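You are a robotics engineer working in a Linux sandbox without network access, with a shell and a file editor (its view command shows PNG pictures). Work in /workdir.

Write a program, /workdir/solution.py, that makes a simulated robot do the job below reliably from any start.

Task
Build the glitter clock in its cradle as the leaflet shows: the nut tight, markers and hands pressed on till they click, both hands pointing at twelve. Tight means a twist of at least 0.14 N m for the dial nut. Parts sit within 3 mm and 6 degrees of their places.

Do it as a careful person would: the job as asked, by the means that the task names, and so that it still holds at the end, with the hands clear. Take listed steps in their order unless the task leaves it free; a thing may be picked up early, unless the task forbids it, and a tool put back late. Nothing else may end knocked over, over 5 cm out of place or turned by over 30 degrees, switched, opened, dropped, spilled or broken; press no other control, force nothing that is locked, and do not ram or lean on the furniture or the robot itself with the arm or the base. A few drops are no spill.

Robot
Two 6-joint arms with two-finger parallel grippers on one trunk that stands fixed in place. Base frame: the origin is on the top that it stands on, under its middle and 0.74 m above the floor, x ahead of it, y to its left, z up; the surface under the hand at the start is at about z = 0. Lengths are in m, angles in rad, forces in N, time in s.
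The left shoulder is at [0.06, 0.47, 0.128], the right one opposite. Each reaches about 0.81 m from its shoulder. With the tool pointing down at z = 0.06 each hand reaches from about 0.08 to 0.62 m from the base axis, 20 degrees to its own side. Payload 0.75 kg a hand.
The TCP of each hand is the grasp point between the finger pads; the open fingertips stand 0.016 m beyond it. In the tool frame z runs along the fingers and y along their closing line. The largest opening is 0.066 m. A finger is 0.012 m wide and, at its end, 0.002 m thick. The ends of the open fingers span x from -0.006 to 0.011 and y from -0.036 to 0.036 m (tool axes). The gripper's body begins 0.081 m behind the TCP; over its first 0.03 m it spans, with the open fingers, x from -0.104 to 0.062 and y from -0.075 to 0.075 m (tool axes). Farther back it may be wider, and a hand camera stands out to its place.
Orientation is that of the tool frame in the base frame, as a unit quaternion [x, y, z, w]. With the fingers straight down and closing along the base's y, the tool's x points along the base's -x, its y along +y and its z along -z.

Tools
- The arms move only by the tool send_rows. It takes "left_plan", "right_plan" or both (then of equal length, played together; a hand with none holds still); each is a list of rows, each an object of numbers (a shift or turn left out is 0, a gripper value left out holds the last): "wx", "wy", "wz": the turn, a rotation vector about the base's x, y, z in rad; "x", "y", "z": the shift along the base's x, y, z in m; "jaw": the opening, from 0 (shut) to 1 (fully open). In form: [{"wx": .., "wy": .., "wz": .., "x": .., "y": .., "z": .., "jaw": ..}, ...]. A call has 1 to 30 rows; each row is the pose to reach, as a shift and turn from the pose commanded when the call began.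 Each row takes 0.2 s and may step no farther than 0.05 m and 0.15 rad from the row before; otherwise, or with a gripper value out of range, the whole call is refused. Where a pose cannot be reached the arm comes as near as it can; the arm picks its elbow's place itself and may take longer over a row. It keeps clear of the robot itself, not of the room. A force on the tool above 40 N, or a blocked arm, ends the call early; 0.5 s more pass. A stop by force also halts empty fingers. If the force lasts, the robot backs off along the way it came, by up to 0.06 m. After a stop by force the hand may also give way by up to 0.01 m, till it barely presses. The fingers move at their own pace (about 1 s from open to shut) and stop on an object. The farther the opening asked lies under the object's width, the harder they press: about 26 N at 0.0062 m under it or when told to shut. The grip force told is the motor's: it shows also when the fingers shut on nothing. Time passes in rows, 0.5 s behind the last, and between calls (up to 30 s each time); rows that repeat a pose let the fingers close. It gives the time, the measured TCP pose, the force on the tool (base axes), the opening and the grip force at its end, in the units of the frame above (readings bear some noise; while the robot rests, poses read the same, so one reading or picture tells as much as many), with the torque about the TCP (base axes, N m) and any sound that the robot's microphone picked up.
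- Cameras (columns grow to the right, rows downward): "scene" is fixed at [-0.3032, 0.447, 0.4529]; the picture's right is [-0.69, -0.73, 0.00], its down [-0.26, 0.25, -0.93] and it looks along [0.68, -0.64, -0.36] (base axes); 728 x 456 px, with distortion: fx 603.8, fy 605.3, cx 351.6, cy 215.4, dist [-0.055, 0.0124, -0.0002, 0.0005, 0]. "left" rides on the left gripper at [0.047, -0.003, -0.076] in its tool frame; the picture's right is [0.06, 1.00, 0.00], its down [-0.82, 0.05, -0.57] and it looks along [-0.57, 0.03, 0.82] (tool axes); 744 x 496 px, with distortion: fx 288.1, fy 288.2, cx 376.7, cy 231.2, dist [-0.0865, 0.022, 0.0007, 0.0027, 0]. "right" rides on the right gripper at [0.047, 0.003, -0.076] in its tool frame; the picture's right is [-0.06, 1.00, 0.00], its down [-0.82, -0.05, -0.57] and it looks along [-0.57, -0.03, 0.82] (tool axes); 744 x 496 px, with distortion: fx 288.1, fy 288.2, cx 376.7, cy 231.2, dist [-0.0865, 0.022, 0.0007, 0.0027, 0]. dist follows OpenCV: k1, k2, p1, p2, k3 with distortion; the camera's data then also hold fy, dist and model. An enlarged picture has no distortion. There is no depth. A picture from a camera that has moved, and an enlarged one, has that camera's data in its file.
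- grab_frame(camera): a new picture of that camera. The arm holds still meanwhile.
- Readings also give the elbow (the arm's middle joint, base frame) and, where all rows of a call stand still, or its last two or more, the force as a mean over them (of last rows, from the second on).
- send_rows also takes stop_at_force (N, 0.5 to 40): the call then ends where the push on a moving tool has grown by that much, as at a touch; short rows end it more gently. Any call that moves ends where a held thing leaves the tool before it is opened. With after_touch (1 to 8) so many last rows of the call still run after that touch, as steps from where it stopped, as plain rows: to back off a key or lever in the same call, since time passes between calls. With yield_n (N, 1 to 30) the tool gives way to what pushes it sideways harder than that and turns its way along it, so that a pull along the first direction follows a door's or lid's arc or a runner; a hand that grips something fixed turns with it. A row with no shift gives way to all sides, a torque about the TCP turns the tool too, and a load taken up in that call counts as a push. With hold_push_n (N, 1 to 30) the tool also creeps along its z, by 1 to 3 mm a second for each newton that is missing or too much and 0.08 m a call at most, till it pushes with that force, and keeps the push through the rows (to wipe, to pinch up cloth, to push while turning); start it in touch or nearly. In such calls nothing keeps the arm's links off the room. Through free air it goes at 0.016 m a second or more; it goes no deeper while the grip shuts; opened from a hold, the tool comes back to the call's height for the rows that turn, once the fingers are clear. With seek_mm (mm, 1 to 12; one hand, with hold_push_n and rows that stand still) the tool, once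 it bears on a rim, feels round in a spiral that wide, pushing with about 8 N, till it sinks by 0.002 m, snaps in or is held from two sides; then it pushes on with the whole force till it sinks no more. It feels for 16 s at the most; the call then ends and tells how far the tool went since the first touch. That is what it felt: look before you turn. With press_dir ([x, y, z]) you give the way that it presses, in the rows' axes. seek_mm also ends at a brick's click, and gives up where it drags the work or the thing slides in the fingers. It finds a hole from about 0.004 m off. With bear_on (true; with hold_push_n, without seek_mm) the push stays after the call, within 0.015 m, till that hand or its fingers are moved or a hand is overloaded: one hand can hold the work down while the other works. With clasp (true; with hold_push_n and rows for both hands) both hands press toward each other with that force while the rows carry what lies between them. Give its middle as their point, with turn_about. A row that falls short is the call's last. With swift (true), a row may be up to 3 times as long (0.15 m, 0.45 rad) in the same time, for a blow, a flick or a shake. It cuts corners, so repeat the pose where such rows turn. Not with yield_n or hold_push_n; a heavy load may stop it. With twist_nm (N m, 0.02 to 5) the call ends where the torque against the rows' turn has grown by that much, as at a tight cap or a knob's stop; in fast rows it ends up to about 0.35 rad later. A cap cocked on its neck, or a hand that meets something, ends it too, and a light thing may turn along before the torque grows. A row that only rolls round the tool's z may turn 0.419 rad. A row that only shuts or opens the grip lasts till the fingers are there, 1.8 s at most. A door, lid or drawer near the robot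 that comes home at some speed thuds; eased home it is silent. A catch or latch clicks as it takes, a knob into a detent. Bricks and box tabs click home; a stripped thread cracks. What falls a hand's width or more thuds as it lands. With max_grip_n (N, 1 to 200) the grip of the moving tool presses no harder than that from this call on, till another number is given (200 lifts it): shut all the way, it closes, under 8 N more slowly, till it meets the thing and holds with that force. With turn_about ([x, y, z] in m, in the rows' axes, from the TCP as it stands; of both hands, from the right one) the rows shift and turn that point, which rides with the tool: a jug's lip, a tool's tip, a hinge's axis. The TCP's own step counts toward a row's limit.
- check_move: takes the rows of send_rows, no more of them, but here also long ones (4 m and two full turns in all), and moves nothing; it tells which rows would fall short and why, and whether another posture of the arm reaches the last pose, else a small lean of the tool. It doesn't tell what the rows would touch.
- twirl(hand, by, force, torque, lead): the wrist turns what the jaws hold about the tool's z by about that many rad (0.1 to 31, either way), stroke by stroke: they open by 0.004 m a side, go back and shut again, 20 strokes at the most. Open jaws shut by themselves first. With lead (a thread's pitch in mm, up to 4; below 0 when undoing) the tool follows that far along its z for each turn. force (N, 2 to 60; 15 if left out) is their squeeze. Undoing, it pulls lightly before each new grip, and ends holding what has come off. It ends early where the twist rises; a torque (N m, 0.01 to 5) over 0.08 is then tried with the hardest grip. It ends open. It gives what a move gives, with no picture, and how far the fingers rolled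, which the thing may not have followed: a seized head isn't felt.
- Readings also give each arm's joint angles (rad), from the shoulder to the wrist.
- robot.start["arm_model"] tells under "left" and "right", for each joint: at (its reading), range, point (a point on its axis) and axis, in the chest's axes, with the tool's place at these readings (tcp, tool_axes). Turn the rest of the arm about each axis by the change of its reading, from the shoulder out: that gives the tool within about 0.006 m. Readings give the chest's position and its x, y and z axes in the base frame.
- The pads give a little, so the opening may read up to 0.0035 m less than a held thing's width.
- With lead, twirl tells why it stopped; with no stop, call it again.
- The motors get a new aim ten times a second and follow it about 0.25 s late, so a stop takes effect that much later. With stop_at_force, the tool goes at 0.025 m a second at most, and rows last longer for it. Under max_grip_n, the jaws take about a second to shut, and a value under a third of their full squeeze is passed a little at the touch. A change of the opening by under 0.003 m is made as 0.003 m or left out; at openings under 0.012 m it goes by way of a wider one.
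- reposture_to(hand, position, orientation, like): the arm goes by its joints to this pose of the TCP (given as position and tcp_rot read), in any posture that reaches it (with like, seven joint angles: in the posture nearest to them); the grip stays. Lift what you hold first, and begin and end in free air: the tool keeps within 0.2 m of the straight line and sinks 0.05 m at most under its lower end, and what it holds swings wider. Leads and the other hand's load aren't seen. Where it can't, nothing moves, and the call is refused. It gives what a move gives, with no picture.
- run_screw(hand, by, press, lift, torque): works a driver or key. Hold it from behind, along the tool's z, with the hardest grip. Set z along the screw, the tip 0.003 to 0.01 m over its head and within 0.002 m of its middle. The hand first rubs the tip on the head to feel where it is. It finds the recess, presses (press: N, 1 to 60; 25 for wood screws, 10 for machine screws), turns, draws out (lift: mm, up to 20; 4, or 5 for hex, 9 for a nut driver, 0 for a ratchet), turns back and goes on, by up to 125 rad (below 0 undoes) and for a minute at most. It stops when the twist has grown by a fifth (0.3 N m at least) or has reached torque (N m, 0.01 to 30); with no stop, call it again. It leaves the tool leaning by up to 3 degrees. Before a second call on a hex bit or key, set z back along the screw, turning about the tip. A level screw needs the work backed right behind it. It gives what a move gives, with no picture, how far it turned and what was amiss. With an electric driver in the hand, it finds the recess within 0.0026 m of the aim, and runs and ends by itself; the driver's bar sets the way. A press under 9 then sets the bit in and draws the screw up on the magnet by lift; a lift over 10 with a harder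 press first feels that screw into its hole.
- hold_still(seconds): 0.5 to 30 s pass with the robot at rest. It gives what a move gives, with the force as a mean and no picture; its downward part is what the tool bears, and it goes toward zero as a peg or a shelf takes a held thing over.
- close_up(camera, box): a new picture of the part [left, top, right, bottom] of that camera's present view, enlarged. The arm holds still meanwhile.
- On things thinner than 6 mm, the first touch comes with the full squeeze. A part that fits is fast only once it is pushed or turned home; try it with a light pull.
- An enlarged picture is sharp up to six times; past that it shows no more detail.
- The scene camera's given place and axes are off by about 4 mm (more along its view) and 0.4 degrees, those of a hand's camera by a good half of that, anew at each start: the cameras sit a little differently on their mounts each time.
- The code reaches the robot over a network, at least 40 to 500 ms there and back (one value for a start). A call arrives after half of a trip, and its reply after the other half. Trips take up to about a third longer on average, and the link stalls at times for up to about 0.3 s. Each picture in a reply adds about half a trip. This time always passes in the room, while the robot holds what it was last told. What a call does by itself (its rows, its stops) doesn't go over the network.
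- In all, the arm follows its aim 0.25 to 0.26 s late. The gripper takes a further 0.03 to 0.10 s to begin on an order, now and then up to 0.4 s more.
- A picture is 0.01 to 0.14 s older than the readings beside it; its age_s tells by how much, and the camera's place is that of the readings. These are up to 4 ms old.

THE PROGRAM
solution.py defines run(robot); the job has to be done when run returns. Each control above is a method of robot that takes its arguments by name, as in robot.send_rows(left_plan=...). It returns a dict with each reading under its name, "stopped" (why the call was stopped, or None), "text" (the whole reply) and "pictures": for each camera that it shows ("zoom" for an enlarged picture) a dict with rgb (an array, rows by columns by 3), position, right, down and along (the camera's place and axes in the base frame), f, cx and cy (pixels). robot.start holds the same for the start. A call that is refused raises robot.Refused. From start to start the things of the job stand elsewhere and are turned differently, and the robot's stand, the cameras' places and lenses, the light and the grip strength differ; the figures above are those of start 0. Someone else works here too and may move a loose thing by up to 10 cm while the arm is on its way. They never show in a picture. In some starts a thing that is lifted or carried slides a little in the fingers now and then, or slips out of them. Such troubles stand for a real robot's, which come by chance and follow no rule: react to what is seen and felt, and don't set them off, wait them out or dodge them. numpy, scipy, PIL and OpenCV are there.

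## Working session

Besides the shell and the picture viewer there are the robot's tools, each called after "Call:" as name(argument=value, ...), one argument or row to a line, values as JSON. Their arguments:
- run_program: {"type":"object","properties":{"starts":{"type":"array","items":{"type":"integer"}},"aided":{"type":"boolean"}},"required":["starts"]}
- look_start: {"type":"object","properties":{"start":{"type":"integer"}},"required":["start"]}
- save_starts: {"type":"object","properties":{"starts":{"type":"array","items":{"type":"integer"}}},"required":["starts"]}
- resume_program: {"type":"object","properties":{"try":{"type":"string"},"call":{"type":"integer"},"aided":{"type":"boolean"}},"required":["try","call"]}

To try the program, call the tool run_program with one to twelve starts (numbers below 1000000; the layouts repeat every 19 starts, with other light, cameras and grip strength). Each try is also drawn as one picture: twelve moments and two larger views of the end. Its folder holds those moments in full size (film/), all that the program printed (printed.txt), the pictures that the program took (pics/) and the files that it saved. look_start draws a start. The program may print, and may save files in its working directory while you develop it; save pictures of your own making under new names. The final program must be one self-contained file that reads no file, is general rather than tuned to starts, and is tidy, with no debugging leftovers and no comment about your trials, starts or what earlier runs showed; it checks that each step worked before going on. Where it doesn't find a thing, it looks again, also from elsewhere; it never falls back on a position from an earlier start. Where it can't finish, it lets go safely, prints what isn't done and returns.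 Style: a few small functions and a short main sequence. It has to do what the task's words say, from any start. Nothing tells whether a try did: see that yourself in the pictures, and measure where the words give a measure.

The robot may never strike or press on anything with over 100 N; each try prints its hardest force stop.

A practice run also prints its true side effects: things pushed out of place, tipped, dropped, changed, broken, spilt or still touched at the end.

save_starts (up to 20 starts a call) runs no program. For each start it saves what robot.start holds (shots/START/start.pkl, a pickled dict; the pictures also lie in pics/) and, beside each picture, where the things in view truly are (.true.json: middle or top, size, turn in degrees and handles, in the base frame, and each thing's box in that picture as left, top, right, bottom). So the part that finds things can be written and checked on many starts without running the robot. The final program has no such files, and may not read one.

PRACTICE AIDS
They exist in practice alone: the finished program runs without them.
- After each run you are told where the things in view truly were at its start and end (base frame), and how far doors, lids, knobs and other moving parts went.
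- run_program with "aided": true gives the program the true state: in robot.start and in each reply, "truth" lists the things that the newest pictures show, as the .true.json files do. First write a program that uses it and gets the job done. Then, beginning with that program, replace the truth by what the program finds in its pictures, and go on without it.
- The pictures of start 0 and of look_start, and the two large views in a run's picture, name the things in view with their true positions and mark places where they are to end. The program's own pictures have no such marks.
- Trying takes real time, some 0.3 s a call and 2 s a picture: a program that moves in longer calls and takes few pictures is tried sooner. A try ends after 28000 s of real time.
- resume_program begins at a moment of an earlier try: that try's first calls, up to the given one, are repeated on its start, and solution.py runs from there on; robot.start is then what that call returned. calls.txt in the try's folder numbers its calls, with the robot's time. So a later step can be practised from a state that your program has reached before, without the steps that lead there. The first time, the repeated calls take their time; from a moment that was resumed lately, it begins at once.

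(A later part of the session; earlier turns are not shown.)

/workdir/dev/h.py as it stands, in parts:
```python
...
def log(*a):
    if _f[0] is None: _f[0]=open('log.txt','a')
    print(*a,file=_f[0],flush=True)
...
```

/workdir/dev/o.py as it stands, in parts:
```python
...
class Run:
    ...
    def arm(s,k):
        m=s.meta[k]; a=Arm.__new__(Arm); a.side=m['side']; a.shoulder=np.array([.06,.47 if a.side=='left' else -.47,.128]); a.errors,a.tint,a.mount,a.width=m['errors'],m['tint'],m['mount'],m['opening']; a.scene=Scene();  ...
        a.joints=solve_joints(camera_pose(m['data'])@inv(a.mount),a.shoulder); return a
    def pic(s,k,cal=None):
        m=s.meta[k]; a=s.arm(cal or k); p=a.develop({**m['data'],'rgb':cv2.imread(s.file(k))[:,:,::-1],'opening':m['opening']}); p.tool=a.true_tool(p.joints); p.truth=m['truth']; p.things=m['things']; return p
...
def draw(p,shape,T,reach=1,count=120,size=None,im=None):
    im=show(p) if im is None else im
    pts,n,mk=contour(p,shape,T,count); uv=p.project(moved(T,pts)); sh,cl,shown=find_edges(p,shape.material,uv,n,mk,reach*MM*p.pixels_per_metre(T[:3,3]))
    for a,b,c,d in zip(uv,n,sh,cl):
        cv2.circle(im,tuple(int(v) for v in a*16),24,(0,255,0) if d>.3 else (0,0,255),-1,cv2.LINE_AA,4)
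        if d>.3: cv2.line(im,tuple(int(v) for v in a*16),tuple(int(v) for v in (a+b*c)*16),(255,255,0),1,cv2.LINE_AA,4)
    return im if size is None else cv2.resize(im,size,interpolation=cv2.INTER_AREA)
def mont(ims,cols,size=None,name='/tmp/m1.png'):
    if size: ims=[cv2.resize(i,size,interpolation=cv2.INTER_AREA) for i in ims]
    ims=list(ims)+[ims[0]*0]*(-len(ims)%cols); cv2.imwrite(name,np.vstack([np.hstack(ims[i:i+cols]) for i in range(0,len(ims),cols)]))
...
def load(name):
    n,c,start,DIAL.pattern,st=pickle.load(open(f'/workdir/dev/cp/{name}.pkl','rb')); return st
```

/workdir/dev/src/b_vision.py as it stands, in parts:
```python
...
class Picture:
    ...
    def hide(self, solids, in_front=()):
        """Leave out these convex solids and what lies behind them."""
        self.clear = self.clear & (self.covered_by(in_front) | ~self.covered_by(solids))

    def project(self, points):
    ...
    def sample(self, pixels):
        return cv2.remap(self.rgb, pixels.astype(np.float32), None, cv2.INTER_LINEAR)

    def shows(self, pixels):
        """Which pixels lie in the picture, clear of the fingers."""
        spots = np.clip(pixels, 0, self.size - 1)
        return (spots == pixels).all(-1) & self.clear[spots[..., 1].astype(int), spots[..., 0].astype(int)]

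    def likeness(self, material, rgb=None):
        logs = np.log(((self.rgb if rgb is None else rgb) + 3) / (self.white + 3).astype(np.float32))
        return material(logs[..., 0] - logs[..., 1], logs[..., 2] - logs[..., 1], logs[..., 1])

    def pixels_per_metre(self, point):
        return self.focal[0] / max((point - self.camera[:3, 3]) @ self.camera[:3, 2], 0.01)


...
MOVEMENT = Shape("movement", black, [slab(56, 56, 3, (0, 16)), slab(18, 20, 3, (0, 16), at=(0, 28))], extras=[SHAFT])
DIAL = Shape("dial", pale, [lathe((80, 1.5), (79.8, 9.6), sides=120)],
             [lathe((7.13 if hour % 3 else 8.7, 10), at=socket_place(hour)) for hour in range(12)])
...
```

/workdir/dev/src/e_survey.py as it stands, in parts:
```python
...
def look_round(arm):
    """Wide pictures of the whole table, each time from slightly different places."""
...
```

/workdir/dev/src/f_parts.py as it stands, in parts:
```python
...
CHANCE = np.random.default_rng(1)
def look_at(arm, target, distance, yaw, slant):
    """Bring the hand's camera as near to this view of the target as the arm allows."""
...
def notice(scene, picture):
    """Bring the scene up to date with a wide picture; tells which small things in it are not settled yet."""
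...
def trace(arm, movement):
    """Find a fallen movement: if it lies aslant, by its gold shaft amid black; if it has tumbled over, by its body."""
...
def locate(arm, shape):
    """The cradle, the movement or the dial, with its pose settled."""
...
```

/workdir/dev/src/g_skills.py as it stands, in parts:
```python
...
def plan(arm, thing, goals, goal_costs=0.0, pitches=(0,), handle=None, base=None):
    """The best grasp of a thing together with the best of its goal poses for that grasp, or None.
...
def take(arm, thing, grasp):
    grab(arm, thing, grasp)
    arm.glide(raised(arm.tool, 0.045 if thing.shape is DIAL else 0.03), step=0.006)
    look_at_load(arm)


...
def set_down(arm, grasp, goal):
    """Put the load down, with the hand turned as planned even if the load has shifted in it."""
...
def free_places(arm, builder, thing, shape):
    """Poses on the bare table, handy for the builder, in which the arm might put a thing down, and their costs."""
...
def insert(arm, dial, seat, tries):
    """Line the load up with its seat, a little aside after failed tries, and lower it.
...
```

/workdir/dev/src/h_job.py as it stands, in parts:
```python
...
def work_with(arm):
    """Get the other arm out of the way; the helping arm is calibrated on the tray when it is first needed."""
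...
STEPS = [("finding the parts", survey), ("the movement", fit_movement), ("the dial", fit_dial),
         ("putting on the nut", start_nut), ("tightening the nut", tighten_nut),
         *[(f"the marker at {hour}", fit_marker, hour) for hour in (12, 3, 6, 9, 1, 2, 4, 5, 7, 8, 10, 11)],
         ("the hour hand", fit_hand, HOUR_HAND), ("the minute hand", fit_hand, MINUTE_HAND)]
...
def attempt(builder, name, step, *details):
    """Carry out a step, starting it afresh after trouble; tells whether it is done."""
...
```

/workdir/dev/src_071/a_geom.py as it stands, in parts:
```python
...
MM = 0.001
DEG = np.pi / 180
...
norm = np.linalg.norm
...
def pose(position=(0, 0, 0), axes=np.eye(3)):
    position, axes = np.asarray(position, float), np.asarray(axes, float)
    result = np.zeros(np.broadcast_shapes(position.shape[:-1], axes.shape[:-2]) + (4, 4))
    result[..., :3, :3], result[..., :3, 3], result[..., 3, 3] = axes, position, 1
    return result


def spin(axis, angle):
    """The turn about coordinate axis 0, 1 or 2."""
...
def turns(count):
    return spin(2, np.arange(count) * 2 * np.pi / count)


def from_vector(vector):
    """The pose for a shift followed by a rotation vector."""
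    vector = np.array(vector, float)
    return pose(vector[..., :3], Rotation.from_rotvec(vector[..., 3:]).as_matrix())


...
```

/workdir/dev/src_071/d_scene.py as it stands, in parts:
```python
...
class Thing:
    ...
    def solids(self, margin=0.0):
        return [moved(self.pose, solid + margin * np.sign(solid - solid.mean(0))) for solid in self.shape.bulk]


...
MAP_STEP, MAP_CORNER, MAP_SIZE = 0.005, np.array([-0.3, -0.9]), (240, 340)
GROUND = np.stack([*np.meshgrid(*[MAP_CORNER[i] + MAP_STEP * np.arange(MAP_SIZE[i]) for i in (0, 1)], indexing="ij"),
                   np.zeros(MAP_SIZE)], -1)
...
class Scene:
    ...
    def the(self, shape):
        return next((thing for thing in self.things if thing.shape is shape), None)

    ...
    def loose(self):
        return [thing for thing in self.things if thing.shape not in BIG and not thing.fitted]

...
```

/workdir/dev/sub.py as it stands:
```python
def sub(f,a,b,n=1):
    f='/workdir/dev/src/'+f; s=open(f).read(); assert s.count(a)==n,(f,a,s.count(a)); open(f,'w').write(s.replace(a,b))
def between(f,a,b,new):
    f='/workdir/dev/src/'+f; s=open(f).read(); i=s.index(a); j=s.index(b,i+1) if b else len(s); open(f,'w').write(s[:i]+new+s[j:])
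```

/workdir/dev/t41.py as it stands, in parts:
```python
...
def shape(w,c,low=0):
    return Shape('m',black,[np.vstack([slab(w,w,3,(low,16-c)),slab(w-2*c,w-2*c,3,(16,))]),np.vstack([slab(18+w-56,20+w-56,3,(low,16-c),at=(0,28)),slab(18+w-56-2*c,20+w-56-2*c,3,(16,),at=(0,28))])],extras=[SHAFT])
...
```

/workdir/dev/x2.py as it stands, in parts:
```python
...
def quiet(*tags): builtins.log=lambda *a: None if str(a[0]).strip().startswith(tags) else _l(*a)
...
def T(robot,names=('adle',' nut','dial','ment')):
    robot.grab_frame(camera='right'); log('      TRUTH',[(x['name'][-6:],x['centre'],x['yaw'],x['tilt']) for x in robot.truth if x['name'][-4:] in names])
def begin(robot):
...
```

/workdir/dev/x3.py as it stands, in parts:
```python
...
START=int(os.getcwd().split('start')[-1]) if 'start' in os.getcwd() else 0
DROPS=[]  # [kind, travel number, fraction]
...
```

```bash
cd /workdir/dev; cp src_071/f_parts.py src/f_parts.py; python3 - <<'EOF'
from sub import *
between('f_parts.py','def trace(arm, movement):','    for keep, reaches in','''def trace(arm, movement):
    """Find a fallen movement: if it lies aslant, by its gold shaft amid black; if it has tumbled over, by its body."""
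    spots = movement.place * (1, 1, 0) + MM * np.moveaxis(np.mgrid[-100:101:2, -100:101:2, 16:70:2], 0, -1).reshape(101, -1, 3)
    pictures, votes = [], 0
    for yaw in CHANCE.uniform(-10, 10) + np.array([-75, 0, 75]):
        look_at(arm, movement.middle, 0.24, yaw * DEG, 25)
        picture = arm.picture(movement.middle, 0.11)
        pixels, scale = picture.project(spots), picture.pixels_per_metre(movement.middle)
        dark, body = (cv2.GaussianBlur(picture.likeness(each) * picture.clear, (0, 0), 12 * MM * scale) for each in (black, jet))
        layers = np.dstack([dark * cv2.GaussianBlur(picture.likeness(gold), (0, 0), 2 * MM * scale), body])
        votes = votes + np.log(0.02 + cv2.remap(layers, pixels.astype(np.float32), None, cv2.INTER_LINEAR))
        pictures.append(picture)
    shaft, body = pose(spots.reshape(-1, 3)[votes.reshape(-1, 2).argmax(0)])
    aslant = shaft @ np.array([pose(), *(turns(6) @ spin(0, 20 * DEG))])[:, None] @ turns(16) @ pose((0, 0, -0.02))
    tumbled = body @ turns(16)[:, None, None] @ spin(0, np.array([90, 133]) * DEG)[:, None] @ turns(4) @ pose((0, 0, -0.008))
    guesses = np.vstack([aslant.reshape(-1, 4, 4), tumbled.reshape(-1, 4, 4)])
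''')
between('f_parts.py','def search(arm):','def locate','''def black_lump(scene, pictures, near):
    """The place where these wide pictures best show something black of the movement's size, in any attitude."""
    votes = np.zeros(MAP_SIZE)
    for picture in map(copy.copy, pictures):
        picture.hide([solid for thing in scene.fixed for solid in thing.solids()], scene.the(DIAL).solids())
        pixels = picture.project(GROUND + (0, 0, 0.025))
        shown = picture.shows(pixels) & ((GROUND - picture.camera[:3, 3]) @ picture.camera[:3, 2] > 0.1)
        votes += shown * (2 * picture.likeness(jet, picture.sample(pixels)) - 1)
    in_the_open = (np.minimum(scene.room, scene.cloth) > 0.015) & (GROUND[..., 0] > 0)
    scores = cv2.GaussianBlur(np.clip(np.where(in_the_open, votes, -1), -1, 2), (0, 0), 2.5) - 3 * norm(GROUND - near, axis=-1)
    log("  lump", GROUND.reshape(-1, 3)[scores.argmax()] * 1e3, scores.max())  # DEV
    return GROUND.reshape(-1, 3)[scores.argmax()]


def search(arm):
    """Look round once more, and give what could not be made out before another chance."""
    scene, movement, pictures = arm.scene, arm.scene.the(MOVEMENT), look_round(arm)
    for thing in scene.loose():
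        thing.sure &= thing.shape.name != "unknown"
    for picture in pictures:
        notice(scene, picture)
    if movement.askew and not movement.sure and arm.side == "right":
        movement.pose = pose(black_lump(scene, pictures, movement.place))


''')
EOF
cat > t1.py <<'EOF'
from o import *
import f_parts,time
cv2.setNumThreads(1)
for n,ks,wide,cp in (('070_start50',(37,38,39),range(29,37),'070_start50_s00'),('070_start50',(63,64,65),range(55,63),'070_start50_s00'),('070_start51',(37,38,39),range(29,37),'070_start51_s00'),('070_start51',(73,74,75),range(65,73),'070_start51_s00'),('068_start44',(65,66,67),range(68,76),'068_start44_s00'),('070_start57',(37,38,39),range(29,37),'070_start57_s00')):
    r=Run(n); st=load(cp); R=st['R']; m=R.scene.the(MOVEMENT); m.pose=[p for nme,p in r.meta[ks[0]]['things'] if nme=='movement'][0]; m.askew,m.sure=True,False
    print(n,[(t['centre'],t.get('tilt'),t.get('yaw')) for k in ks for t in r.meta[k]['truth'] if 'movement' in t['name']][:1])
    f_parts.look_round=lambda a:[r.pic(k) for k in wide]; search(R)
    print(m.place*1e3,m.askew)
    Q=list(ks); R.picture=lambda *a,**k: r.pic(Q.pop(0)); f_parts.look_at=lambda *a:None
    t=time.time(); trace(R,m); print('tilt',np.arccos(m.pose[2,2])/DEG,m.middle*1e3,round(time.time()-t,1))
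EOF
python3 t1.py
```

```text
070_start50 [([0.266, -0.267, 0.016], 129, -52.0)]
  lump [ 280. -280.    0.] 1.381987891425803
[ 280. -280.    0.] True
  traced [  289.8901  -286.9455    23.8297 -2191.9146  1068.5521  1192.1592] 0.32
tilt 122.79463632203175 [ 281.8292 -284.6967   19.4748] 4.8
070_start50 [([0.266, -0.267, 0.016], 129, -52.0)]
  lump [ 280. -280.    0.] 1.3080389627892623
[ 280. -280.    0.] True
  traced [  297.446   -302.8841    29.5206 -1620.5671   788.1438  1687.7166] 0.37
tilt 87.10095450361634 [ 288.6435 -299.5043   29.825 ] 4.8
070_start51 [([0.261, -0.076, 0.022], 139, 116.0)]
  lump [255. -80.   0.] 1.6117895591291116
[255. -80.   0.] True
  traced [  238.6938   -55.3078    14.7091  -685.8464  1889.2018 -1871.8128] 0.15
tilt 0.0 [ 266.9426 -195.5161    8.    ] 4.6
070_start51 [([0.261, -0.076, 0.022], 139, 116.0)]
  lump [255. -80.   0.] 1.57100712562736
[255. -80.   0.] True
  traced [  240.173    -56.8513    15.9984  -730.2254  1803.6376 -1926.0601] 0.15
tilt 0.0 [ 266.9426 -195.5161    8.    ] 4.4
068_start44 [([0.192, -0.528, 0.016], 137, 78.0)]
  MOVED cradle [ 269.0304 -197.6946    0.    ] [ 291.4291 -254.9795    0.3615] 0.6298893214359959 49.761256393443674
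  lump [ 200. -535.    0.] 0.5852999932593373
[ 200. -535.    0.] True
  traced [  214.8668  -537.7452    21.5899  -275.4976 -2269.6028  -306.3585] 0.21
tilt 0.0 [ 291.3607 -259.979     8.    ] 4.9
070_start57 [([0.268, -0.171, 0.024], 0, 153.0)]
  lump [ 270. -185.    0.] 1.5552756183583523
[ 270. -185.    0.] True
  traced [ 274.737  -165.1852   -0.4207   12.759     3.3432 2675.8292] 0.58
tilt 0.549597407702313 [ 272.5685 -169.6508    7.6015] 4.8
```

```bash
cd /workdir/dev; python3 - <<'EOF'
from sub import *
sub('f_parts.py','''    """The place where these wide pictures best show something black of the movement's size, in any attitude."""''',
'''    """Where these wide pictures show something black of the movement's size, in any attitude; else the place given."""''')
sub('f_parts.py','''    return GROUND.reshape(-1, 3)[scores.argmax()]
''','''    return GROUND.reshape(-1, 3)[scores.argmax()] if scores.max() > 0.1 else near
''')
sub('f_parts.py',''' and not movement.sure and arm.side == "right":''',''' and not movement.sure:''')
EOF
cat > /workdir/solution.py <<'EOF'
import sys; sys.path.insert(0,'/workdir/dev')
from x3 import *
cv2.setNumThreads(1); LIMIT[:]=700,900; quiet('settle','adjust','view')
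def tumble(R,tilt):
    m=locate(R,MOVEMENT); goals,costs=free_places(R,R,m,MOVEMENT); goals=goals[goals[:,2,2]>.99]
    G=(pose((0,0,.046))@goals[:,None]@spin(0,tilt*DEG)@turns(4)).reshape(-1,4,4)
    mv=plan(R,m,G,CHANCE.random(len(G))*3,(-60,-50,-40,40,50,60),EDGE)
    if mv: take(R,m,mv.grasp); set_down(R,mv.grasp,mv.goal); m.askew=False; T(R.robot,('ment',))
    log('SPOILED',bool(mv))
def run(robot):
    robot,st,R,L=begin(robot)
    DROPS[:]={50:[[MOVEMENT,1,.6]],51:[[MOVEMENT,1,.9]]}.get(START,[])
    attempt(R,*STEPS[0])
    if START not in (50,51):
        try: tumble(R,{52:90,53:110,54:105,57:115,46:90}.get(START,110))
        except Trouble as e: log('SPOIL TROUBLE',e)
    if not attempt(R,*STEPS[1]): log('FAILED')
    if START==50: work_with(L); log('LEFT OK',L.errors)
    log('FINISHED',robot.t,robot.n)
EOF
```

```text
(no output)
```

Call:
run_program(
  starts=[50,51,52,53,54,57,46,44],
  aided=true,
)

```text
start 50: the program ran to its end; ended at 674 s after 301 calls; force stops 0; side effects: none; picture: runs/072_start50/film.png
truly, at the start (base frame, m): clock cradle middle [0.396, -0.348, 0.021], turned -127.0 degrees; clock movement middle [0.22, -0.295, 0.024], turned 81.0 degrees; glitter clock dial middle [0.296, -0.554, 0.05], turned -103.0 degrees; dial nut middle [0.467, -0.178, 0.005], turned 59.0 degrees; small hour marker middle [0.081, -0.098, 0.007], turned 46.0 degrees; small hour marker middle [0.308, -0.066, 0.012], turned -90.0 degrees; large hour marker middle [0.308, -0.021, 0.012], turned -90.0 degrees; small hour marker middle [0.353, -0.066, 0.012], turned -90.0 degrees; small hour marker middle [0.194, -0.181, 0.007], turned -83.0 degrees; large hour marker middle [0.308, -0.156, 0.012], turned -90.0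 degrees; small hour marker middle [0.118, -0.218, 0.007], turned 91.0 degrees; small hour marker middle [0.308, -0.111, 0.012], turned -90.0 degrees; large hour marker middle [0.353, -0.111, 0.012], turned -90.0 degrees; small hour marker middle [0.353, -0.021, 0.012], turned -90.0 degrees; small hour marker middle [0.414, -0.213, 0.007], turned -129.0 degrees; large hour marker middle [0.263, -0.066, 0.012], turned -90.0 degrees
truly, at the end (base frame, m): clock cradle middle [0.396, -0.348, 0.021], turned -127.0 degrees; clock movement middle [0.281, -0.288, 0.028], turned 36.0 degrees; glitter clock dial middle [0.296, -0.554, 0.05], turned -103.0 degrees; dial nut middle [0.467, -0.178, 0.005], turned 59.0 degrees; small hour marker middle [0.081, -0.098, 0.007], turned 46.0 degrees; small hour marker middle [0.308, -0.066, 0.012], turned -90.0 degrees; large hour marker middle [0.308, -0.021, 0.012], turned -90.0 degrees; small hour marker middle [0.353, -0.066, 0.012], turned -90.0 degrees; small hour marker middle [0.194, -0.181, 0.007], turned -83.0 degrees; large hour marker middle [0.308, -0.156, 0.012], turned -90.0 degrees; small hour marker middle [0.118, -0.218, 0.007], turned 91.0 degrees; small hour marker middle [0.308, -0.111, 0.012], turned -90.0 degrees; large hour marker middle [0.353, -0.111, 0.012], turned -90.0 degrees; small hour marker middle [0.353, -0.021, 0.012], turned -90.0 degrees; small hour marker middle [0.414, -0.213, 0.007], turned -129.0 degrees; large hour marker middle [0.263, -0.066, 0.012], turned -90.0 degrees
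Trouble with the movement: the movement has slipped out of the fingers
Trouble with the movement: the movement cannot be made out
Trouble with the movement: the movement cannot be made out
Trouble with the movement: the movement cannot be made out
Trouble with the movement: the movement cannot be made out
Trouble with the movement: the movement cannot be made out
Trouble with the movement: the movement cannot be made out
Trouble with the movement: the movement cannot be made out
Trouble with the movement: the movement cannot be made out

start 51: the program ran to its end; ended at 354 s after 136 calls; force stops 0; side effects: none; picture: runs/072_start51/film.png
truly, at the start (base frame, m): clock cradle middle [0.268, -0.194, 0.021], turned -90.0 degrees; clock movement middle [0.115, -0.241, 0.024], turned 35.0 degrees; glitter clock dial middle [0.247, -0.398, 0.05], turned -92.0 degrees; dial nut middle [0.371, -0.069, 0.005], turned -77.0 degrees; small hour marker middle [0.128, 0.049, 0.012], turned -90.0 degrees; small hour marker middle [0.172, 0.004, 0.012], turned -90.0 degrees; large hour marker middle [0.173, 0.049, 0.012], turned -90.0 degrees; small hour marker middle [0.217, 0.003, 0.012], turned -90.0 degrees; small hour marker middle [0.127, -0.041, 0.012], turned -90.0 degrees; large hour marker middle [0.172, -0.086, 0.012], turned -90.0 degrees; small hour marker middle [0.127, -0.086, 0.012], turned -90.0 degrees; small hour marker middle [0.172, -0.041, 0.012], turned -90.0 degrees; large hour marker middle [0.217, -0.042, 0.012], turned -90.0 degrees; small hour marker middle [0.315, 0.067, 0.007], turned -75.0 degrees; small hour marker middle [0.316, -0.068, 0.007], turned -91.0 degrees; large hour marker middle [0.127, 0.004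, 0.012], turned -90.0 degrees
truly, at the end (base frame, m): clock cradle middle [0.268, -0.193, 0.021], turned -90.0 degrees; clock movement middle [0.273, -0.193, 0.053], turned -90.0 degrees; glitter clock dial middle [0.247, -0.398, 0.05], turned -92.0 degrees; dial nut middle [0.371, -0.069, 0.005], turned -77.0 degrees; small hour marker middle [0.128, 0.049, 0.012], turned -90.0 degrees; small hour marker middle [0.172, 0.004, 0.012], turned -90.0 degrees; large hour marker middle [0.173, 0.049, 0.012], turned -90.0 degrees; small hour marker middle [0.217, 0.003, 0.012], turned -90.0 degrees; small hour marker middle [0.127, -0.041, 0.012], turned -90.0 degrees; large hour marker middle [0.172, -0.086, 0.012], turned -90.0 degrees; small hour marker middle [0.127, -0.086, 0.012], turned -90.0 degrees; small hour marker middle [0.172, -0.041, 0.012], turned -90.0 degrees; large hour marker middle [0.217, -0.042, 0.012], turned -90.0 degrees; small hour marker middle [0.315, 0.067, 0.007], turned -75.0 degrees; small hour marker middle [0.316, -0.068, 0.007], turned -91.0 degrees; large hour marker middle [0.127, 0.004, 0.012], turned -90.0 degrees
Trouble with the movement: the movement has slipped out of the fingers

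start 52: the program ran to its end; ended at 445 s after 220 calls; force stops 0; side effects: none; picture: runs/072_start52/film.png
truly, at the start (base frame, m): clock cradle middle [0.405, -0.228, 0.021], turned 170.0 degrees; clock movement middle [0.155, -0.202, 0.024], turned 121.0 degrees; glitter clock dial middle [0.389, -0.436, 0.05], turned -84.0 degrees; dial nut middle [0.44, -0.068, 0.005], turned 3.0 degrees; small hour marker middle [0.084, 0.03, 0.007], turned -158.0 degrees; small hour marker middle [0.308, 0.034, 0.012], turned -90.0 degrees; large hour marker middle [0.308, 0.079, 0.012], turned -90.0 degrees; small hour marker middle [0.353, 0.034, 0.012], turned -90.0 degrees; small hour marker middle [0.203, -0.049, 0.007], turned 22.0 degrees; large hour marker middle [0.28, -0.146, 0.008], turned 138.0 degrees; small hour marker middle [0.281, -0.225, 0.007], turned -55.0 degrees; small hour marker middle [0.308, -0.011, 0.012], turned -90.0 degrees; large hour marker middle [0.449, -0.12, 0.008], turned 88.0 degrees; small hour marker middle [0.436, 0.071, 0.007], turned -154.0 degrees; small hour marker middle [0.353, -0.056, 0.012], turned -90.0 degrees; large hour marker middle [0.263, 0.034, 0.012], turned -90.0 degrees
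truly, at the end (base frame, m): clock cradle middle [0.405, -0.228, 0.021], turned 170.0 degrees; clock movement middle [0.405, -0.233, 0.053], turned 170.0 degrees; glitter clock dial middle [0.389, -0.436, 0.05], turned -84.0 degrees; dial nut middle [0.44, -0.068, 0.005], turned 3.0 degrees; small hour marker middle [0.084, 0.03, 0.007], turned -158.0 degrees; small hour marker middle [0.308, 0.034, 0.012], turned -90.0 degrees; large hour marker middle [0.308, 0.079, 0.012], turned -90.0 degrees; small hour marker middle [0.353, 0.034, 0.012], turned -90.0 degrees; small hour marker middle [0.203, -0.049, 0.007], turned 22.0 degrees; large hour marker middle [0.28, -0.146, 0.008], turned 138.0 degrees; small hour marker middle [0.281, -0.225, 0.007], turned -55.0 degrees; small hour marker middle [0.308, -0.011, 0.012], turned -90.0 degrees; large hour marker middle [0.449, -0.12, 0.008], turned 88.0 degrees; small hour marker middle [0.436, 0.071, 0.007], turned -154.0 degrees; small hour marker middle [0.353, -0.056, 0.012], turned -90.0 degrees; large hour marker middle [0.263, 0.034, 0.012], turned -90.0 degrees
Trouble with the movement: the movement cannot be made out
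Trouble with the movement: the movement has slipped out of the fingers

start 53: the program ran to its end; ended at 313 s after 146 calls; force stops 0; side effects: none; picture: runs/072_start53/film.png
truly, at the start (base frame, m): clock cradle middle [0.364, -0.244, 0.021], turned -17.0 degrees; clock movement middle [0.216, -0.194, 0.024], turned -63.0 degrees; glitter clock dial middle [0.329, -0.451, 0.05], turned -108.0 degrees; dial nut middle [0.488, -0.137, 0.005], turned 138.0 degrees; small hour marker middle [0.095, 0.109, 0.007], turned -140.0 degrees; small hour marker middle [0.327, 0.024, 0.015], turned -89.0 degrees; large hour marker middle [0.308, 0.079, 0.012], turned -90.0 degrees; small hour marker middle [0.391, 0.043, 0.007], turned 84.0 degrees; large hour marker middle [0.308, -0.056, 0.012], turned -90.0 degrees; small hour marker middle [0.209, -0.052, 0.007], turned -55.0 degrees; small hour marker middle [0.308, -0.011, 0.012], turned -90.0 degrees; large hour marker middle [0.428, -0.094, 0.008], turned -180.0 degrees; small hour marker middle [0.353, 0.079, 0.012], turned -90.0 degrees; small hour marker middle [0.363, -0.086, 0.007], turned 43.0 degrees; large hour marker middle [0.11, -0.005, 0.008], turned 117.0 degrees; hour hand middle [0.481, -0.054, 0.004], turned 134.0 degrees
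truly, at the end (base frame, m): clock cradle middle [0.362, -0.245, 0.021], turned -17.0 degrees; clock movement middle [0.364, -0.24, 0.053], turned -17.0 degrees; glitter clock dial middle [0.329, -0.451, 0.05], turned -108.0 degrees; dial nut middle [0.488, -0.137, 0.005], turned 138.0 degrees; small hour marker middle [0.095, 0.109, 0.007], turned -140.0 degrees; small hour marker middle [0.327, 0.024, 0.015], turned -89.0 degrees; large hour marker middle [0.308, 0.079, 0.012], turned -90.0 degrees; small hour marker middle [0.391, 0.043, 0.007], turned 84.0 degrees; small hour marker middle [0.112, -0.122, 0.007], turned 57.0 degrees; large hour marker middle [0.308, -0.056, 0.012], turned -90.0 degrees; small hour marker middle [0.209, -0.052, 0.007], turned -55.0 degrees; small hour marker middle [0.308, -0.011, 0.012], turned -90.0 degrees; large hour marker middle [0.428, -0.094, 0.008], turned -180.0 degrees; small hour marker middle [0.353, 0.079, 0.012], turned -90.0 degrees; small hour marker middle [0.363, -0.086, 0.007], turned 43.0 degrees; large hour marker middle [0.11, -0.005, 0.008], turned 117.0 degrees
Trouble with the movement: the movement cannot be made out

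start 54: the program ran to its end; ended at 293 s after 141 calls; force stops 0; side effects: none; picture: runs/072_start54/film.png
truly, at the start (base frame, m): clock cradle middle [0.325, -0.262, 0.021], turned -55.0 degrees; clock movement middle [0.175, -0.306, 0.024], turned -94.0 degrees; glitter clock dial middle [0.266, -0.469, 0.05], turned -107.0 degrees; dial nut middle [0.365, -0.014, 0.005], turned -66.0 degrees; small hour marker middle [0.213, 0.079, 0.012], turned -90.0 degrees; small hour marker middle [0.283, 0.04, 0.015], turned 113.0 degrees; large hour marker middle [0.258, 0.079, 0.012], turned -90.0 degrees; small hour marker middle [0.448, 0.062, 0.007], turned -133.0 degrees; small hour marker middle [0.319, -0.122, 0.007], turned -125.0 degrees; large hour marker middle [0.14, -0.217, 0.008], turned -11.0 degrees; small hour marker middle [0.166, -0.182, 0.007], turned 165.0 degrees; small hour marker middle [0.258, -0.011, 0.012], turned -90.0 degrees; large hour marker middle [0.303, -0.011, 0.012], turned -90.0 degrees; small hour marker middle [0.303, 0.079, 0.012], turned -90.0 degrees; small hour marker middle [0.303, -0.056, 0.012], turned -90.0 degrees; large hour marker middle [0.116, 0.047, 0.008], turned 117.0 degrees
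truly, at the end (base frame, m): clock cradle middle [0.324, -0.262, 0.021], turned -55.0 degrees; clock movement middle [0.328, -0.259, 0.053], turned -55.0 degrees; glitter clock dial middle [0.266, -0.469, 0.05], turned -107.0 degrees; dial nut middle [0.365, -0.014, 0.005], turned -66.0 degrees; small hour marker middle [0.213, 0.078, 0.012], turned -90.0 degrees; small hour marker middle [0.283, 0.04, 0.015], turned 113.0 degrees; large hour marker middle [0.258, 0.079, 0.012], turned -90.0 degrees; small hour marker middle [0.448, 0.062, 0.007], turned -133.0 degrees; small hour marker middle [0.319, -0.122, 0.007], turned -125.0 degrees; large hour marker middle [0.14, -0.217, 0.008], turned -11.0 degrees; small hour marker middle [0.166, -0.182, 0.007], turned 165.0 degrees; small hour marker middle [0.258, -0.011, 0.012], turned -90.0 degrees; large hour marker middle [0.303, -0.011, 0.012], turned -90.0 degrees; small hour marker middle [0.303, 0.079, 0.012], turned -90.0 degrees; small hour marker middle [0.303, -0.056, 0.012], turned -90.0 degrees; large hour marker middle [0.116, 0.047, 0.008], turned 117.0 degrees
Trouble with the movement: the movement cannot be made out

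start 57: the program ran to its end; ended at 750 s after 330 calls; force stops 0; side effects: none; picture: runs/072_start57/film.png
truly, at the start (base frame, m): clock cradle middle [0.404, -0.241, 0.021], turned -178.0 degrees; clock movement middle [0.113, -0.256, 0.024], turned -76.0 degrees; glitter clock dial middle [0.408, -0.453, 0.05], turned -84.0 degrees; dial nut middle [0.437, -0.04, 0.005], turned -122.0 degrees; small hour marker middle [0.192, 0.111, 0.007], turned 105.0 degrees; small hour marker middle [0.308, 0.034, 0.012], turned -90.0 degrees; large hour marker middle [0.308, 0.079, 0.012], turned -90.0 degrees; small hour marker middle [0.353, 0.034, 0.012], turned -90.0 degrees; small hour marker middle [0.263, -0.011, 0.012], turned -90.0 degrees; large hour marker middle [0.308, -0.056, 0.012], turned -90.0 degrees; small hour marker middle [0.236, -0.134, 0.007], turned 20.0 degrees; small hour marker middle [0.308, -0.011, 0.012], turned -90.0 degrees; large hour marker middle [0.317, -0.142, 0.008], turned 90.0 degrees; small hour marker middle [0.482, 0.025, 0.007], turned -17.0 degrees; small hour marker middle [0.278, -0.198, 0.007], turned -131.0 degrees; large hour marker middle [0.113, -0.051, 0.008], turned 40.0 degrees
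truly, at the end (base frame, m): clock cradle middle [0.404, -0.241, 0.021], turned -178.0 degrees; clock movement middle [0.192, -0.009, 0.02], turned 80.0 degrees; glitter clock dial middle [0.408, -0.453, 0.05], turned -84.0 degrees; dial nut middle [0.437, -0.04, 0.005], turned -122.0 degrees; small hour marker middle [0.192, 0.111, 0.007], turned 105.0 degrees; small hour marker middle [0.308, 0.034, 0.012], turned -90.0 degrees; large hour marker middle [0.308, 0.079, 0.012], turned -90.0 degrees; small hour marker middle [0.353, 0.034, 0.012], turned -90.0 degrees; small hour marker middle [0.263, -0.011, 0.012], turned -90.0 degrees; large hour marker middle [0.308, -0.056, 0.012], turned -90.0 degrees; small hour marker middle [0.236, -0.134, 0.007], turned 20.0 degrees; small hour marker middle [0.308, -0.011, 0.012], turned -90.0 degrees; large hour marker middle [0.317, -0.142, 0.008], turned 90.0 degrees; small hour marker middle [0.482, 0.025, 0.007], turned -17.0 degrees; large hour marker middle [0.113, -0.051, 0.008], turned 40.0 degrees; hour hand middle [0.407, -0.109, 0.004], turned -162.0 degrees
Trouble with the movement: the movement cannot be made out
Trouble with the movement: the movement cannot be made out
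Trouble with the movement: the movement is no longer where it was
Trouble with the movement: the movement cannot be made out
Trouble with the movement: the movement is no longer where it was
Trouble with the movement: the movement is no longer where it was
Trouble with the movement: the movement is no longer where it was
Trouble with the movement: the movement is no longer where it was
Trouble with the movement: the movement is no longer where it was

start 46: the program ran to its end; ended at 373 s after 154 calls; force stops 0; side effects: none; picture: runs/072_start46/film.png
truly, at the start (base frame, m): clock cradle middle [0.401, -0.193, 0.021], turned -159.0 degrees; clock movement middle [0.25, -0.206, 0.024], turned -105.0 degrees; glitter clock dial middle [0.351, -0.457, 0.05], turned -106.0 degrees; dial nut middle [0.422, -0.066, 0.005], turned 115.0 degrees; small hour marker middle [0.17, -0.03, 0.007], turned 93.0 degrees; small hour marker middle [0.308, 0.034, 0.012], turned -90.0 degrees; large hour marker middle [0.308, 0.079, 0.012], turned -90.0 degrees; small hour marker middle [0.353, 0.034, 0.012], turned -90.0 degrees; small hour marker middle [0.263, -0.011, 0.012], turned -90.0 degrees; large hour marker middle [0.24, -0.098, 0.008], turned -94.0 degrees; small hour marker middle [0.244, -0.267, 0.007], turned -19.0 degrees; small hour marker middle [0.308, -0.011, 0.012], turned -90.0 degrees; large hour marker middle [0.44, -0.011, 0.008], turned 125.0 degrees; small hour marker middle [0.517, 0.076, 0.007], turned 153.0 degrees; small hour marker middle [0.38, -0.063, 0.007], turned 43.0 degrees; large hour marker middle [0.15, 0.056, 0.008], turned 51.0 degrees
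truly, at the end (base frame, m): clock cradle middle [0.402, -0.192, 0.021], turned -159.0 degrees; clock movement middle [0.403, -0.197, 0.053], turned -159.0 degrees; glitter clock dial middle [0.351, -0.457, 0.05], turned -106.0 degrees; dial nut middle [0.422, -0.066, 0.005], turned 115.0 degrees; small hour marker middle [0.232, -0.008, 0.007], turned -160.0 degrees; small hour marker middle [0.308, 0.034, 0.012], turned -90.0 degrees; large hour marker middle [0.308, 0.079, 0.012], turned -90.0 degrees; small hour marker middle [0.353, 0.034, 0.012], turned -90.0 degrees; small hour marker middle [0.263, -0.011, 0.012], turned -90.0 degrees; large hour marker middle [0.24, -0.098, 0.008], turned -94.0 degrees; small hour marker middle [0.244, -0.267, 0.007], turned -19.0 degrees; small hour marker middle [0.308, -0.011, 0.012], turned -90.0 degrees; large hour marker middle [0.44, -0.011, 0.008], turned 125.0 degrees; small hour marker middle [0.517, 0.076, 0.007], turned 153.0 degrees; small hour marker middle [0.38, -0.063, 0.007], turned 43.0 degrees; large hour marker middle [0.15, 0.056, 0.008], turned 51.0 degrees
Trouble with the movement: the movement cannot be made out

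start 44: the program ran to its end; ended at 305 s after 147 calls; force stops 0; side effects: none; picture: runs/072_start44/film.png
truly, at the start (base frame, m): clock cradle middle [0.268, -0.194, 0.021], turned -90.0 degrees; clock movement middle [0.171, -0.347, 0.024], turned -84.0 degrees; glitter clock dial middle [0.332, -0.414, 0.05], turned -89.0 degrees; dial nut middle [0.376, -0.106, 0.005], turned 87.0 degrees; small hour marker middle [0.168, 0.054, 0.012], turned -85.0 degrees; small hour marker middle [0.217, 0.013, 0.012], turned -85.0 degrees; large hour marker middle [0.213, 0.058, 0.012], turned -85.0 degrees; small hour marker middle [0.262, 0.017, 0.012], turned -85.0 degrees; small hour marker middle [0.176, -0.036, 0.012], turned -85.0 degrees; large hour marker middle [0.225, -0.076, 0.012], turned -85.0 degrees; small hour marker middle [0.132, -0.153, 0.007], turned 132.0 degrees; small hour marker middle [0.221, -0.032, 0.012], turned -85.0 degrees; large hour marker middle [0.266, -0.027, 0.012], turned -85.0 degrees; small hour marker middle [0.258, 0.062, 0.012], turned -85.0 degrees; small hour marker middle [0.145, -0.203, 0.007], turned 43.0 degrees; large hour marker middle [0.172, 0.009, 0.012], turned -85.0 degrees
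truly, at the end (base frame, m): clock cradle middle [0.267, -0.192, 0.021], turned -90.0 degrees; clock movement middle [0.272, -0.192, 0.053], turned -90.0 degrees; glitter clock dial middle [0.332, -0.414, 0.05], turned -89.0 degrees; dial nut middle [0.376, -0.105, 0.005], turned 87.0 degrees; small hour marker middle [0.168, 0.054, 0.012], turned -85.0 degrees; small hour marker middle [0.217, 0.013, 0.012], turned -85.0 degrees; large hour marker middle [0.213, 0.058, 0.012], turned -85.0 degrees; small hour marker middle [0.262, 0.017, 0.012], turned -85.0 degrees; small hour marker middle [0.176, -0.036, 0.012], turned -85.0 degrees; large hour marker middle [0.225, -0.076, 0.012], turned -85.0 degrees; small hour marker middle [0.132, -0.153, 0.007], turned 132.0 degrees; small hour marker middle [0.221, -0.032, 0.012], turned -85.0 degrees; large hour marker middle [0.266, -0.027, 0.012], turned -85.0 degrees; small hour marker middle [0.258, 0.062, 0.012], turned -85.0 degrees; small hour marker middle [0.145, -0.203, 0.007], turned 43.0 degrees; large hour marker middle [0.172, 0.009, 0.012], turned -85.0 degrees
Trouble with the movement: the movement cannot be made out
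```

```bash
cd /workdir/dev; for s in 50 51 52 57 46; do echo == $s; grep -E "TROUBLE|traced|lump|SPOIL|TRUTH|hover|gripped|plan|hold|lower|LEFT|offset|MOVED|CRAMP|measured mov" /workdir/runs/072_start$s/log.txt | cut -c1-170 | head -48; done
```

```text
== 50
  measured movement [230.2 -299.3   0.5] 80.2 0.64
  plan movement right 2.1 0.1
   hover [  0.1  -0.2  -0.2   1.3   0.3   1.4] 0.6
   gripped 0.0549 [  0.4  -0.0   0.2   0.8  -3.1   5.7]
   hold [ -0.6  -0.2   0.3   3.1   1.7  -7.7] 0.53 82 0.0549
TROUBLE the movement the movement has slipped out of the fingers
  lump [305.0 -300.0   0.0] 1.14755107699931
  traced [311.8 -302.5  23.1  17.1 -1557.4 -77.8] 0.2
TROUBLE the movement the movement cannot be made out
  lump [305.0 -305.0   0.0] 0.8314117595557146
  offset [  0.8  -5.9]
  lump [315.0 -300.0   0.0] 1.0811815558613316
  traced [315.6 -301.4  27.4 -100.6 -2290.0  -9.6] 0.14
TROUBLE the movement the movement cannot be made out
  lump [305.0 -305.0   0.0] 0.6617606524176866
  traced [311.8 -303.7  22.8  -8.2 -1554.7 -55.2] 0.18
TROUBLE the movement the movement cannot be made out
  lump [305.0 -305.0   0.0] 0.9797707738886529
  traced [311.8 -303.1  22.6  24.3 -1557.4 -81.3] 0.19
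TROUBLE the movement the movement cannot be made out
  lump [305.0 -305.0   0.0] 0.8403472309100669
  lump [315.0 -305.0   0.0] 1.0987524006677238
  traced [315.6 -299.5  24.0 1748.6 -1798.4 -809.5] 0.14
TROUBLE the movement the movement cannot be made out
  lump [305.0 -305.0   0.0] 0.6856816526563557
  traced [312.3 -302.7  21.6 -11.2 -1551.1 -66.5] 0.2
TROUBLE the movement the movement cannot be made out
  lump [305.0 -300.0   0.0] 0.987520376539817
  traced [296.0 -303.0  22.7  81.5 1584.1  23.8] 0.19
TROUBLE the movement the movement cannot be made out
  lump [305.0 -305.0   0.0] 0.7997786702824573
  lump [315.0 -310.0   0.0] 1.2071827861985711
  traced [316.0 -298.4  20.7 -1713.8 -1630.2 682.5] 0.17
TROUBLE the movement the movement cannot be made out
LEFT OK [  0.0  -0.0   0.0   0.0  -0.0   0.0   0.0  -0.0  -0.0  -0.0   0.0  -0.0   0.0  -0.0   0.0   0.0  -0.0  -0.0   0.0   0.0   0.0]
== 51
  measured movement [121.6 -243.8   0.1] 35.6 0.68
  plan movement right 1.2 0.1
   hover [  0.2   0.2   0.1   0.1  -3.9   0.6] 0.7
   gripped 0.0547 [ -0.5  -0.7  -0.2  -1.5   0.0  -3.2]
   hold [ -0.5   0.1   0.1   0.1   2.4   5.2] 0.77 122 0.0547
TROUBLE the movement the movement has slipped out of the fingers
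  lump [285.0 -180.0   0.0] 1.6861760271667505
  traced [263.8 -182.6  36.1  -1.2  -1.1 -1377.9] 0.37
  plan movement right 0.7 0.0
  plan movement left 11.9 7.1
   hover [  0.4   0.0   0.1  -2.4   0.2   2.6] 0.63
   gripped 0.0062 [ -0.7   0.4   0.8   2.7  -1.0   0.0]
   hold [ -0.7   0.3  -0.4  -8.2  -4.5  -3.2] 0.55 53 0.0062
   hold [  0.4  -0.2   0.4  11.3   0.1  -1.1] 0.57 55 0.0062
   lower [ -0.0   1.2   0.4   3.5   4.3  -2.7] [ -4.9  -4.2  -2.0]
  measured movement [396.4 -158.4   0.4] -80.1 0.58
  plan movement right 4.5 2.4
   hover [ -0.1  -0.0  -0.2   1.2  -1.0   0.1] 0.63
   gripped 0.0547 [ -0.0   0.2   0.6   2.9   3.2   0.9]
   hold [  0.3   0.1  -0.5   0.9  -0.2   2.0] 0.5 73 0.0547
   hold [ -0.3  -0.1  -0.0   0.1  -2.9  -2.0] 0.53 78 0.0547
   hold [  0.1   0.0   0.3  -1.3   9.7  -0.1] 0.55 80 0.0547
== 52
  measured movement [160.1 -202.5  -0.1] 120.1 0.63
  plan movement right 6.3 4.9
   hover [  0.1   0.1  -0.4   1.0   0.5   0.5] 0.62
   gripped 0.0551 [ -0.5  -0.9  -0.9  -3.5  -3.0  -1.6]
   hold [  0.1   0.3   0.3   0.6  -1.6  -3.3] 0.63 97 0.0551
  CRAMPED 15.0 [22, 15, 25, 28, 41, 55]
   hold [ -0.9  -0.3   0.2   1.9  -0.0  -3.2] 0.65 99 0.0551
   lower [  0.4   0.4  -0.4  -2.8  -0.4  -6.3] [ -0.2  -2.0  -0.6]
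      TRUTH [('vement', [0.15, -0.127, 0.028], 153.0, 91)]
SPOILED True
TROUBLE the movement the movement cannot be made out
  lump [170.0 -140.0   0.0] 0.782270604175611
  traced [174.6 -139.5  27.7 -157.8 -1595.4 -139.1] 0.54
  plan movement right 8.5 0.0
  plan movement left 8.5 2.7
   hover [  0.2  -0.1   0.1   0.5  10.7  -0.0] 0.72
   gripped 0.0551 [ -0.7  -0.7  -0.2  -4.1  -1.3   2.5]
   hold [ -0.2  -0.1   0.2   3.4   3.5   2.2] 0.7 96 0.0551
   hold [  0.6  -0.1   0.4  -5.0  -0.5  -2.1] 0.72 100 0.0551
   lower [  0.3   0.5  -1.6   3.3  -1.6   0.5] [ -2.8  -2.1  -1.9]
  measured movement [217.3 -145.9  -0.3] -8.1 0.54
  plan movement right 2.4 0.0
   hover [ -0.2  -0.1   0.0  -3.5   3.3   1.2] 0.79
   gripped 0.0547 [ -0.4  -0.8   0.2  -1.1   1.9   3.2]
   hold [  0.0  -0.1  -0.1  -0.5   0.0   2.1] 0.72 113 0.0547
TROUBLE the movement the movement has slipped out of the fingers
  MOVED movement [236.1 -138.3   0.0] [219.9 -149.4  -2.6] 0.7595165431967902 159.49847407132594
  offset [  1.0   2.4]
  measured movement [220.4 -152.0   0.0] -10.4 0.52
  plan movement right 2.6 0.0
   hover [  0.2   0.0  -0.3  -0.7   2.0   1.2] 0.77
   gripped 0.0547 [ -0.1   0.2  -0.8  -3.9   3.0  -0.8]
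   hold [ -0.4   0.3  -0.1   1.6   3.2   0.8] 0.7 111 0.0547
   hold [ -0.4  -0.2   0.3  -0.5  -1.7  -1.6] 0.46 72 0.0547
   hold [ -0.7   0.2   0.0   3.7   2.0  -0.2] 0.52 83 0.0547
== 57
  measured movement [112.8 -256.3  -0.5] -76.1 0.62
  plan movement right 7.0 5.2
   hover [ -0.0  -0.2   0.4   0.2   1.3   0.6] 0.76
   gripped 0.0547 [ -0.3   0.8   0.9   1.3  -2.4  -2.7]
   hold [ -0.4  -0.0   0.8   8.4 -74.4   1.1] 0.77 122 0.0547
   hold [ -0.8   0.0   0.4  -0.8  -5.2   2.9] 0.55 88 0.0547
   lower [  0.8   1.1  -3.2  -0.8   0.8  -2.5] [ -3.3  -4.4  -0.6]
      TRUTH [('vement', [0.192, -0.009, 0.02], 80.0, 129)]
SPOILED True
TROUBLE the movement the movement cannot be made out
  lump [185.0  -5.0   0.0] 1.7346492514550071
  traced [180.8  -3.2  22.7 186.1 2590.6 -172.8] 0.23
TROUBLE the movement the movement cannot be made out
  lump [185.0  -5.0   0.0] 0.7652954299759664
  offset [ 15.6   2.0]
  lump [185.0  -5.0   0.0] 1.5191063548186738
  traced [181.0  -4.0  23.3 2073.2 1738.5 482.0] 0.29
  plan movement right 9.6 0.6
  plan movement left 12.6 0.7
   hover [ -0.0   0.0  -0.0   2.1  -0.3  -3.6] 0.01
TROUBLE the movement the movement is no longer where it was
  lump [185.0  -5.0   0.0] 1.6130041331022045
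  traced [180.3  -2.9  22.5 1991.4 1707.2 424.6] 0.2
TROUBLE the movement the movement cannot be made out
  lump [185.0  -5.0   0.0] 0.7760830081006722
  traced [180.5  -5.8  22.6 266.1 2597.8  21.5] 0.25
  plan movement right 9.8 0.7
  plan movement left 13.0 0.7
   hover [  0.1   0.4   0.0   0.3  -0.1   0.1] 0.01
TROUBLE the movement the movement is no longer where it was
  lump [185.0  -5.0   0.0] 1.6723709685332866
  lump [185.0  -5.0   0.0] 1.7795570590025578
  traced [181.0  -3.4  24.0 2037.4 1723.0 452.0] 0.27
  plan movement right 9.2 0.3
  plan movement left 12.1 0.3
   hover [  0.1   0.1   0.0  -0.2   0.3   0.5] 0.0
TROUBLE the movement the movement is no longer where it was
  lump [185.0  -5.0   0.0] 1.6088615395562227
  traced [179.5  -6.8  23.7 281.5 2515.9 114.8] 0.23
  plan movement right 9.6 0.2
  plan movement left 13.7 1.2
   hover [ -0.4  -0.8  -0.2   6.3   1.5 -11.6] 0.11
TROUBLE the movement the movement is no longer where it was
  lump [185.0  -5.0   0.0] 1.675645933736196
  traced [180.9  -5.9  22.3 264.2 2613.4  22.6] 0.25
  plan movement right 9.6 0.7
  plan movement left 12.9 0.7
   hover [ -0.0   0.1  -0.0  -0.1  -0.1   0.4] 0.0
== 46
  measured movement [238.0 -206.1  -0.2] -105.3 0.59
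  plan movement right 6.2 5.0
   hover [  0.8   0.2   0.0   3.5   1.0  -0.2] 0.76
   gripped 0.055 [ -0.9   0.1   0.3   5.6   2.6   1.4]
   hold [ -0.2   0.0   0.2  -3.4  -7.6   1.4] 0.55 80 0.055
  CRAMPED 22.2 [34, 22, 26, 44, 65, 67]
   hold [  0.1  -0.1   0.3  10.6  -1.5   2.2] 0.65 95 0.055
   lower [  0.3   0.1  -1.4  -0.3  -4.0  -1.2] [  0.0  -0.7  -0.4]
      TRUTH [('vement', [0.114, -0.121, 0.016], 74.0, 137)]
SPOILED True
TROUBLE the movement the movement cannot be made out
  lump [120.0 -120.0   0.0] 1.7232304031726298
  traced [121.3 -116.9  36.3 -2196.9 -1450.7 910.3] 0.63
  plan movement right 18.2 4.0
  plan movement left 26.1 4.0
  CRAMPED 7.7 [9, 8, 8, 8, 8, 8]
   hover [ -0.6  -0.2   0.0  -5.2   2.9   5.3] 0.58
   gripped 0.055 [  0.0  -1.5  -1.3  -7.2  -5.6   0.5]
   hold [  0.8  -0.1  -0.6   4.0  -0.7 -16.8] 0.68 101 0.0549
   hold [ -0.6  -0.1  -0.7   2.3  -1.8  -3.3] 0.62 92 0.0549
   lower [ -0.9   0.6  -0.7  -1.2  -3.3  -4.2] [ -3.9  -6.6  -0.3]
  measured movement [132.5 -70.9   0.2] -162.3 0.67
  plan movement right 1.1 0.0
   hover [ -0.1  -0.1  -0.2  -2.3  -0.8   0.2] 0.69
   gripped 0.0548 [ -0.2   0.1  -1.3  -2.4   1.0   5.1]
   hold [  1.2  -0.2  -0.1  -5.5   1.2  -1.6] 0.68 104 0.0548
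   hold [ -0.4   0.2   0.1   0.9   2.7  -1.2] 0.57 87 0.0548
   hold [  0.2  -0.2  -0.0  -4.5   0.9  -4.6] 0.43 66 0.0548
```

```bash
cd /workdir/dev; cat > t4.py <<'EOF'
from o import *
import re
def traces(n):
    out=[];k=0
    for l in open(glob.glob(f'/workdir/runs/{n}*')[0]+'/log.txt'):
        if l.startswith('  pic'): k=int(l.split()[1])
        if 'traced' in l: out.append((k,from_vector(np.array([float(x) for x in re.findall(r'-?\d+\.\d',l.split(']')[0])])/1e3),float(l.split()[-1])))
    return out
if __name__=='__main__':
    ims=[]
    for n,i in (('072_start50',0),('072_start57',1),('072_start57',3)):
        r=Run(n); k,T,m=traces(n)[i]; ims+=[draw(r.pic(j),MOVEMENT,T,1.5) for j in (k-2,k-1,k)]
        if '57' in n: ims.append(draw(r.pic(k+1),MOVEMENT,T,1.5))
        else: ims.append(ims[0]*0)
    mont(ims,4,(480,400))
EOF
python3 t4.py
```

```text
(no output)
```

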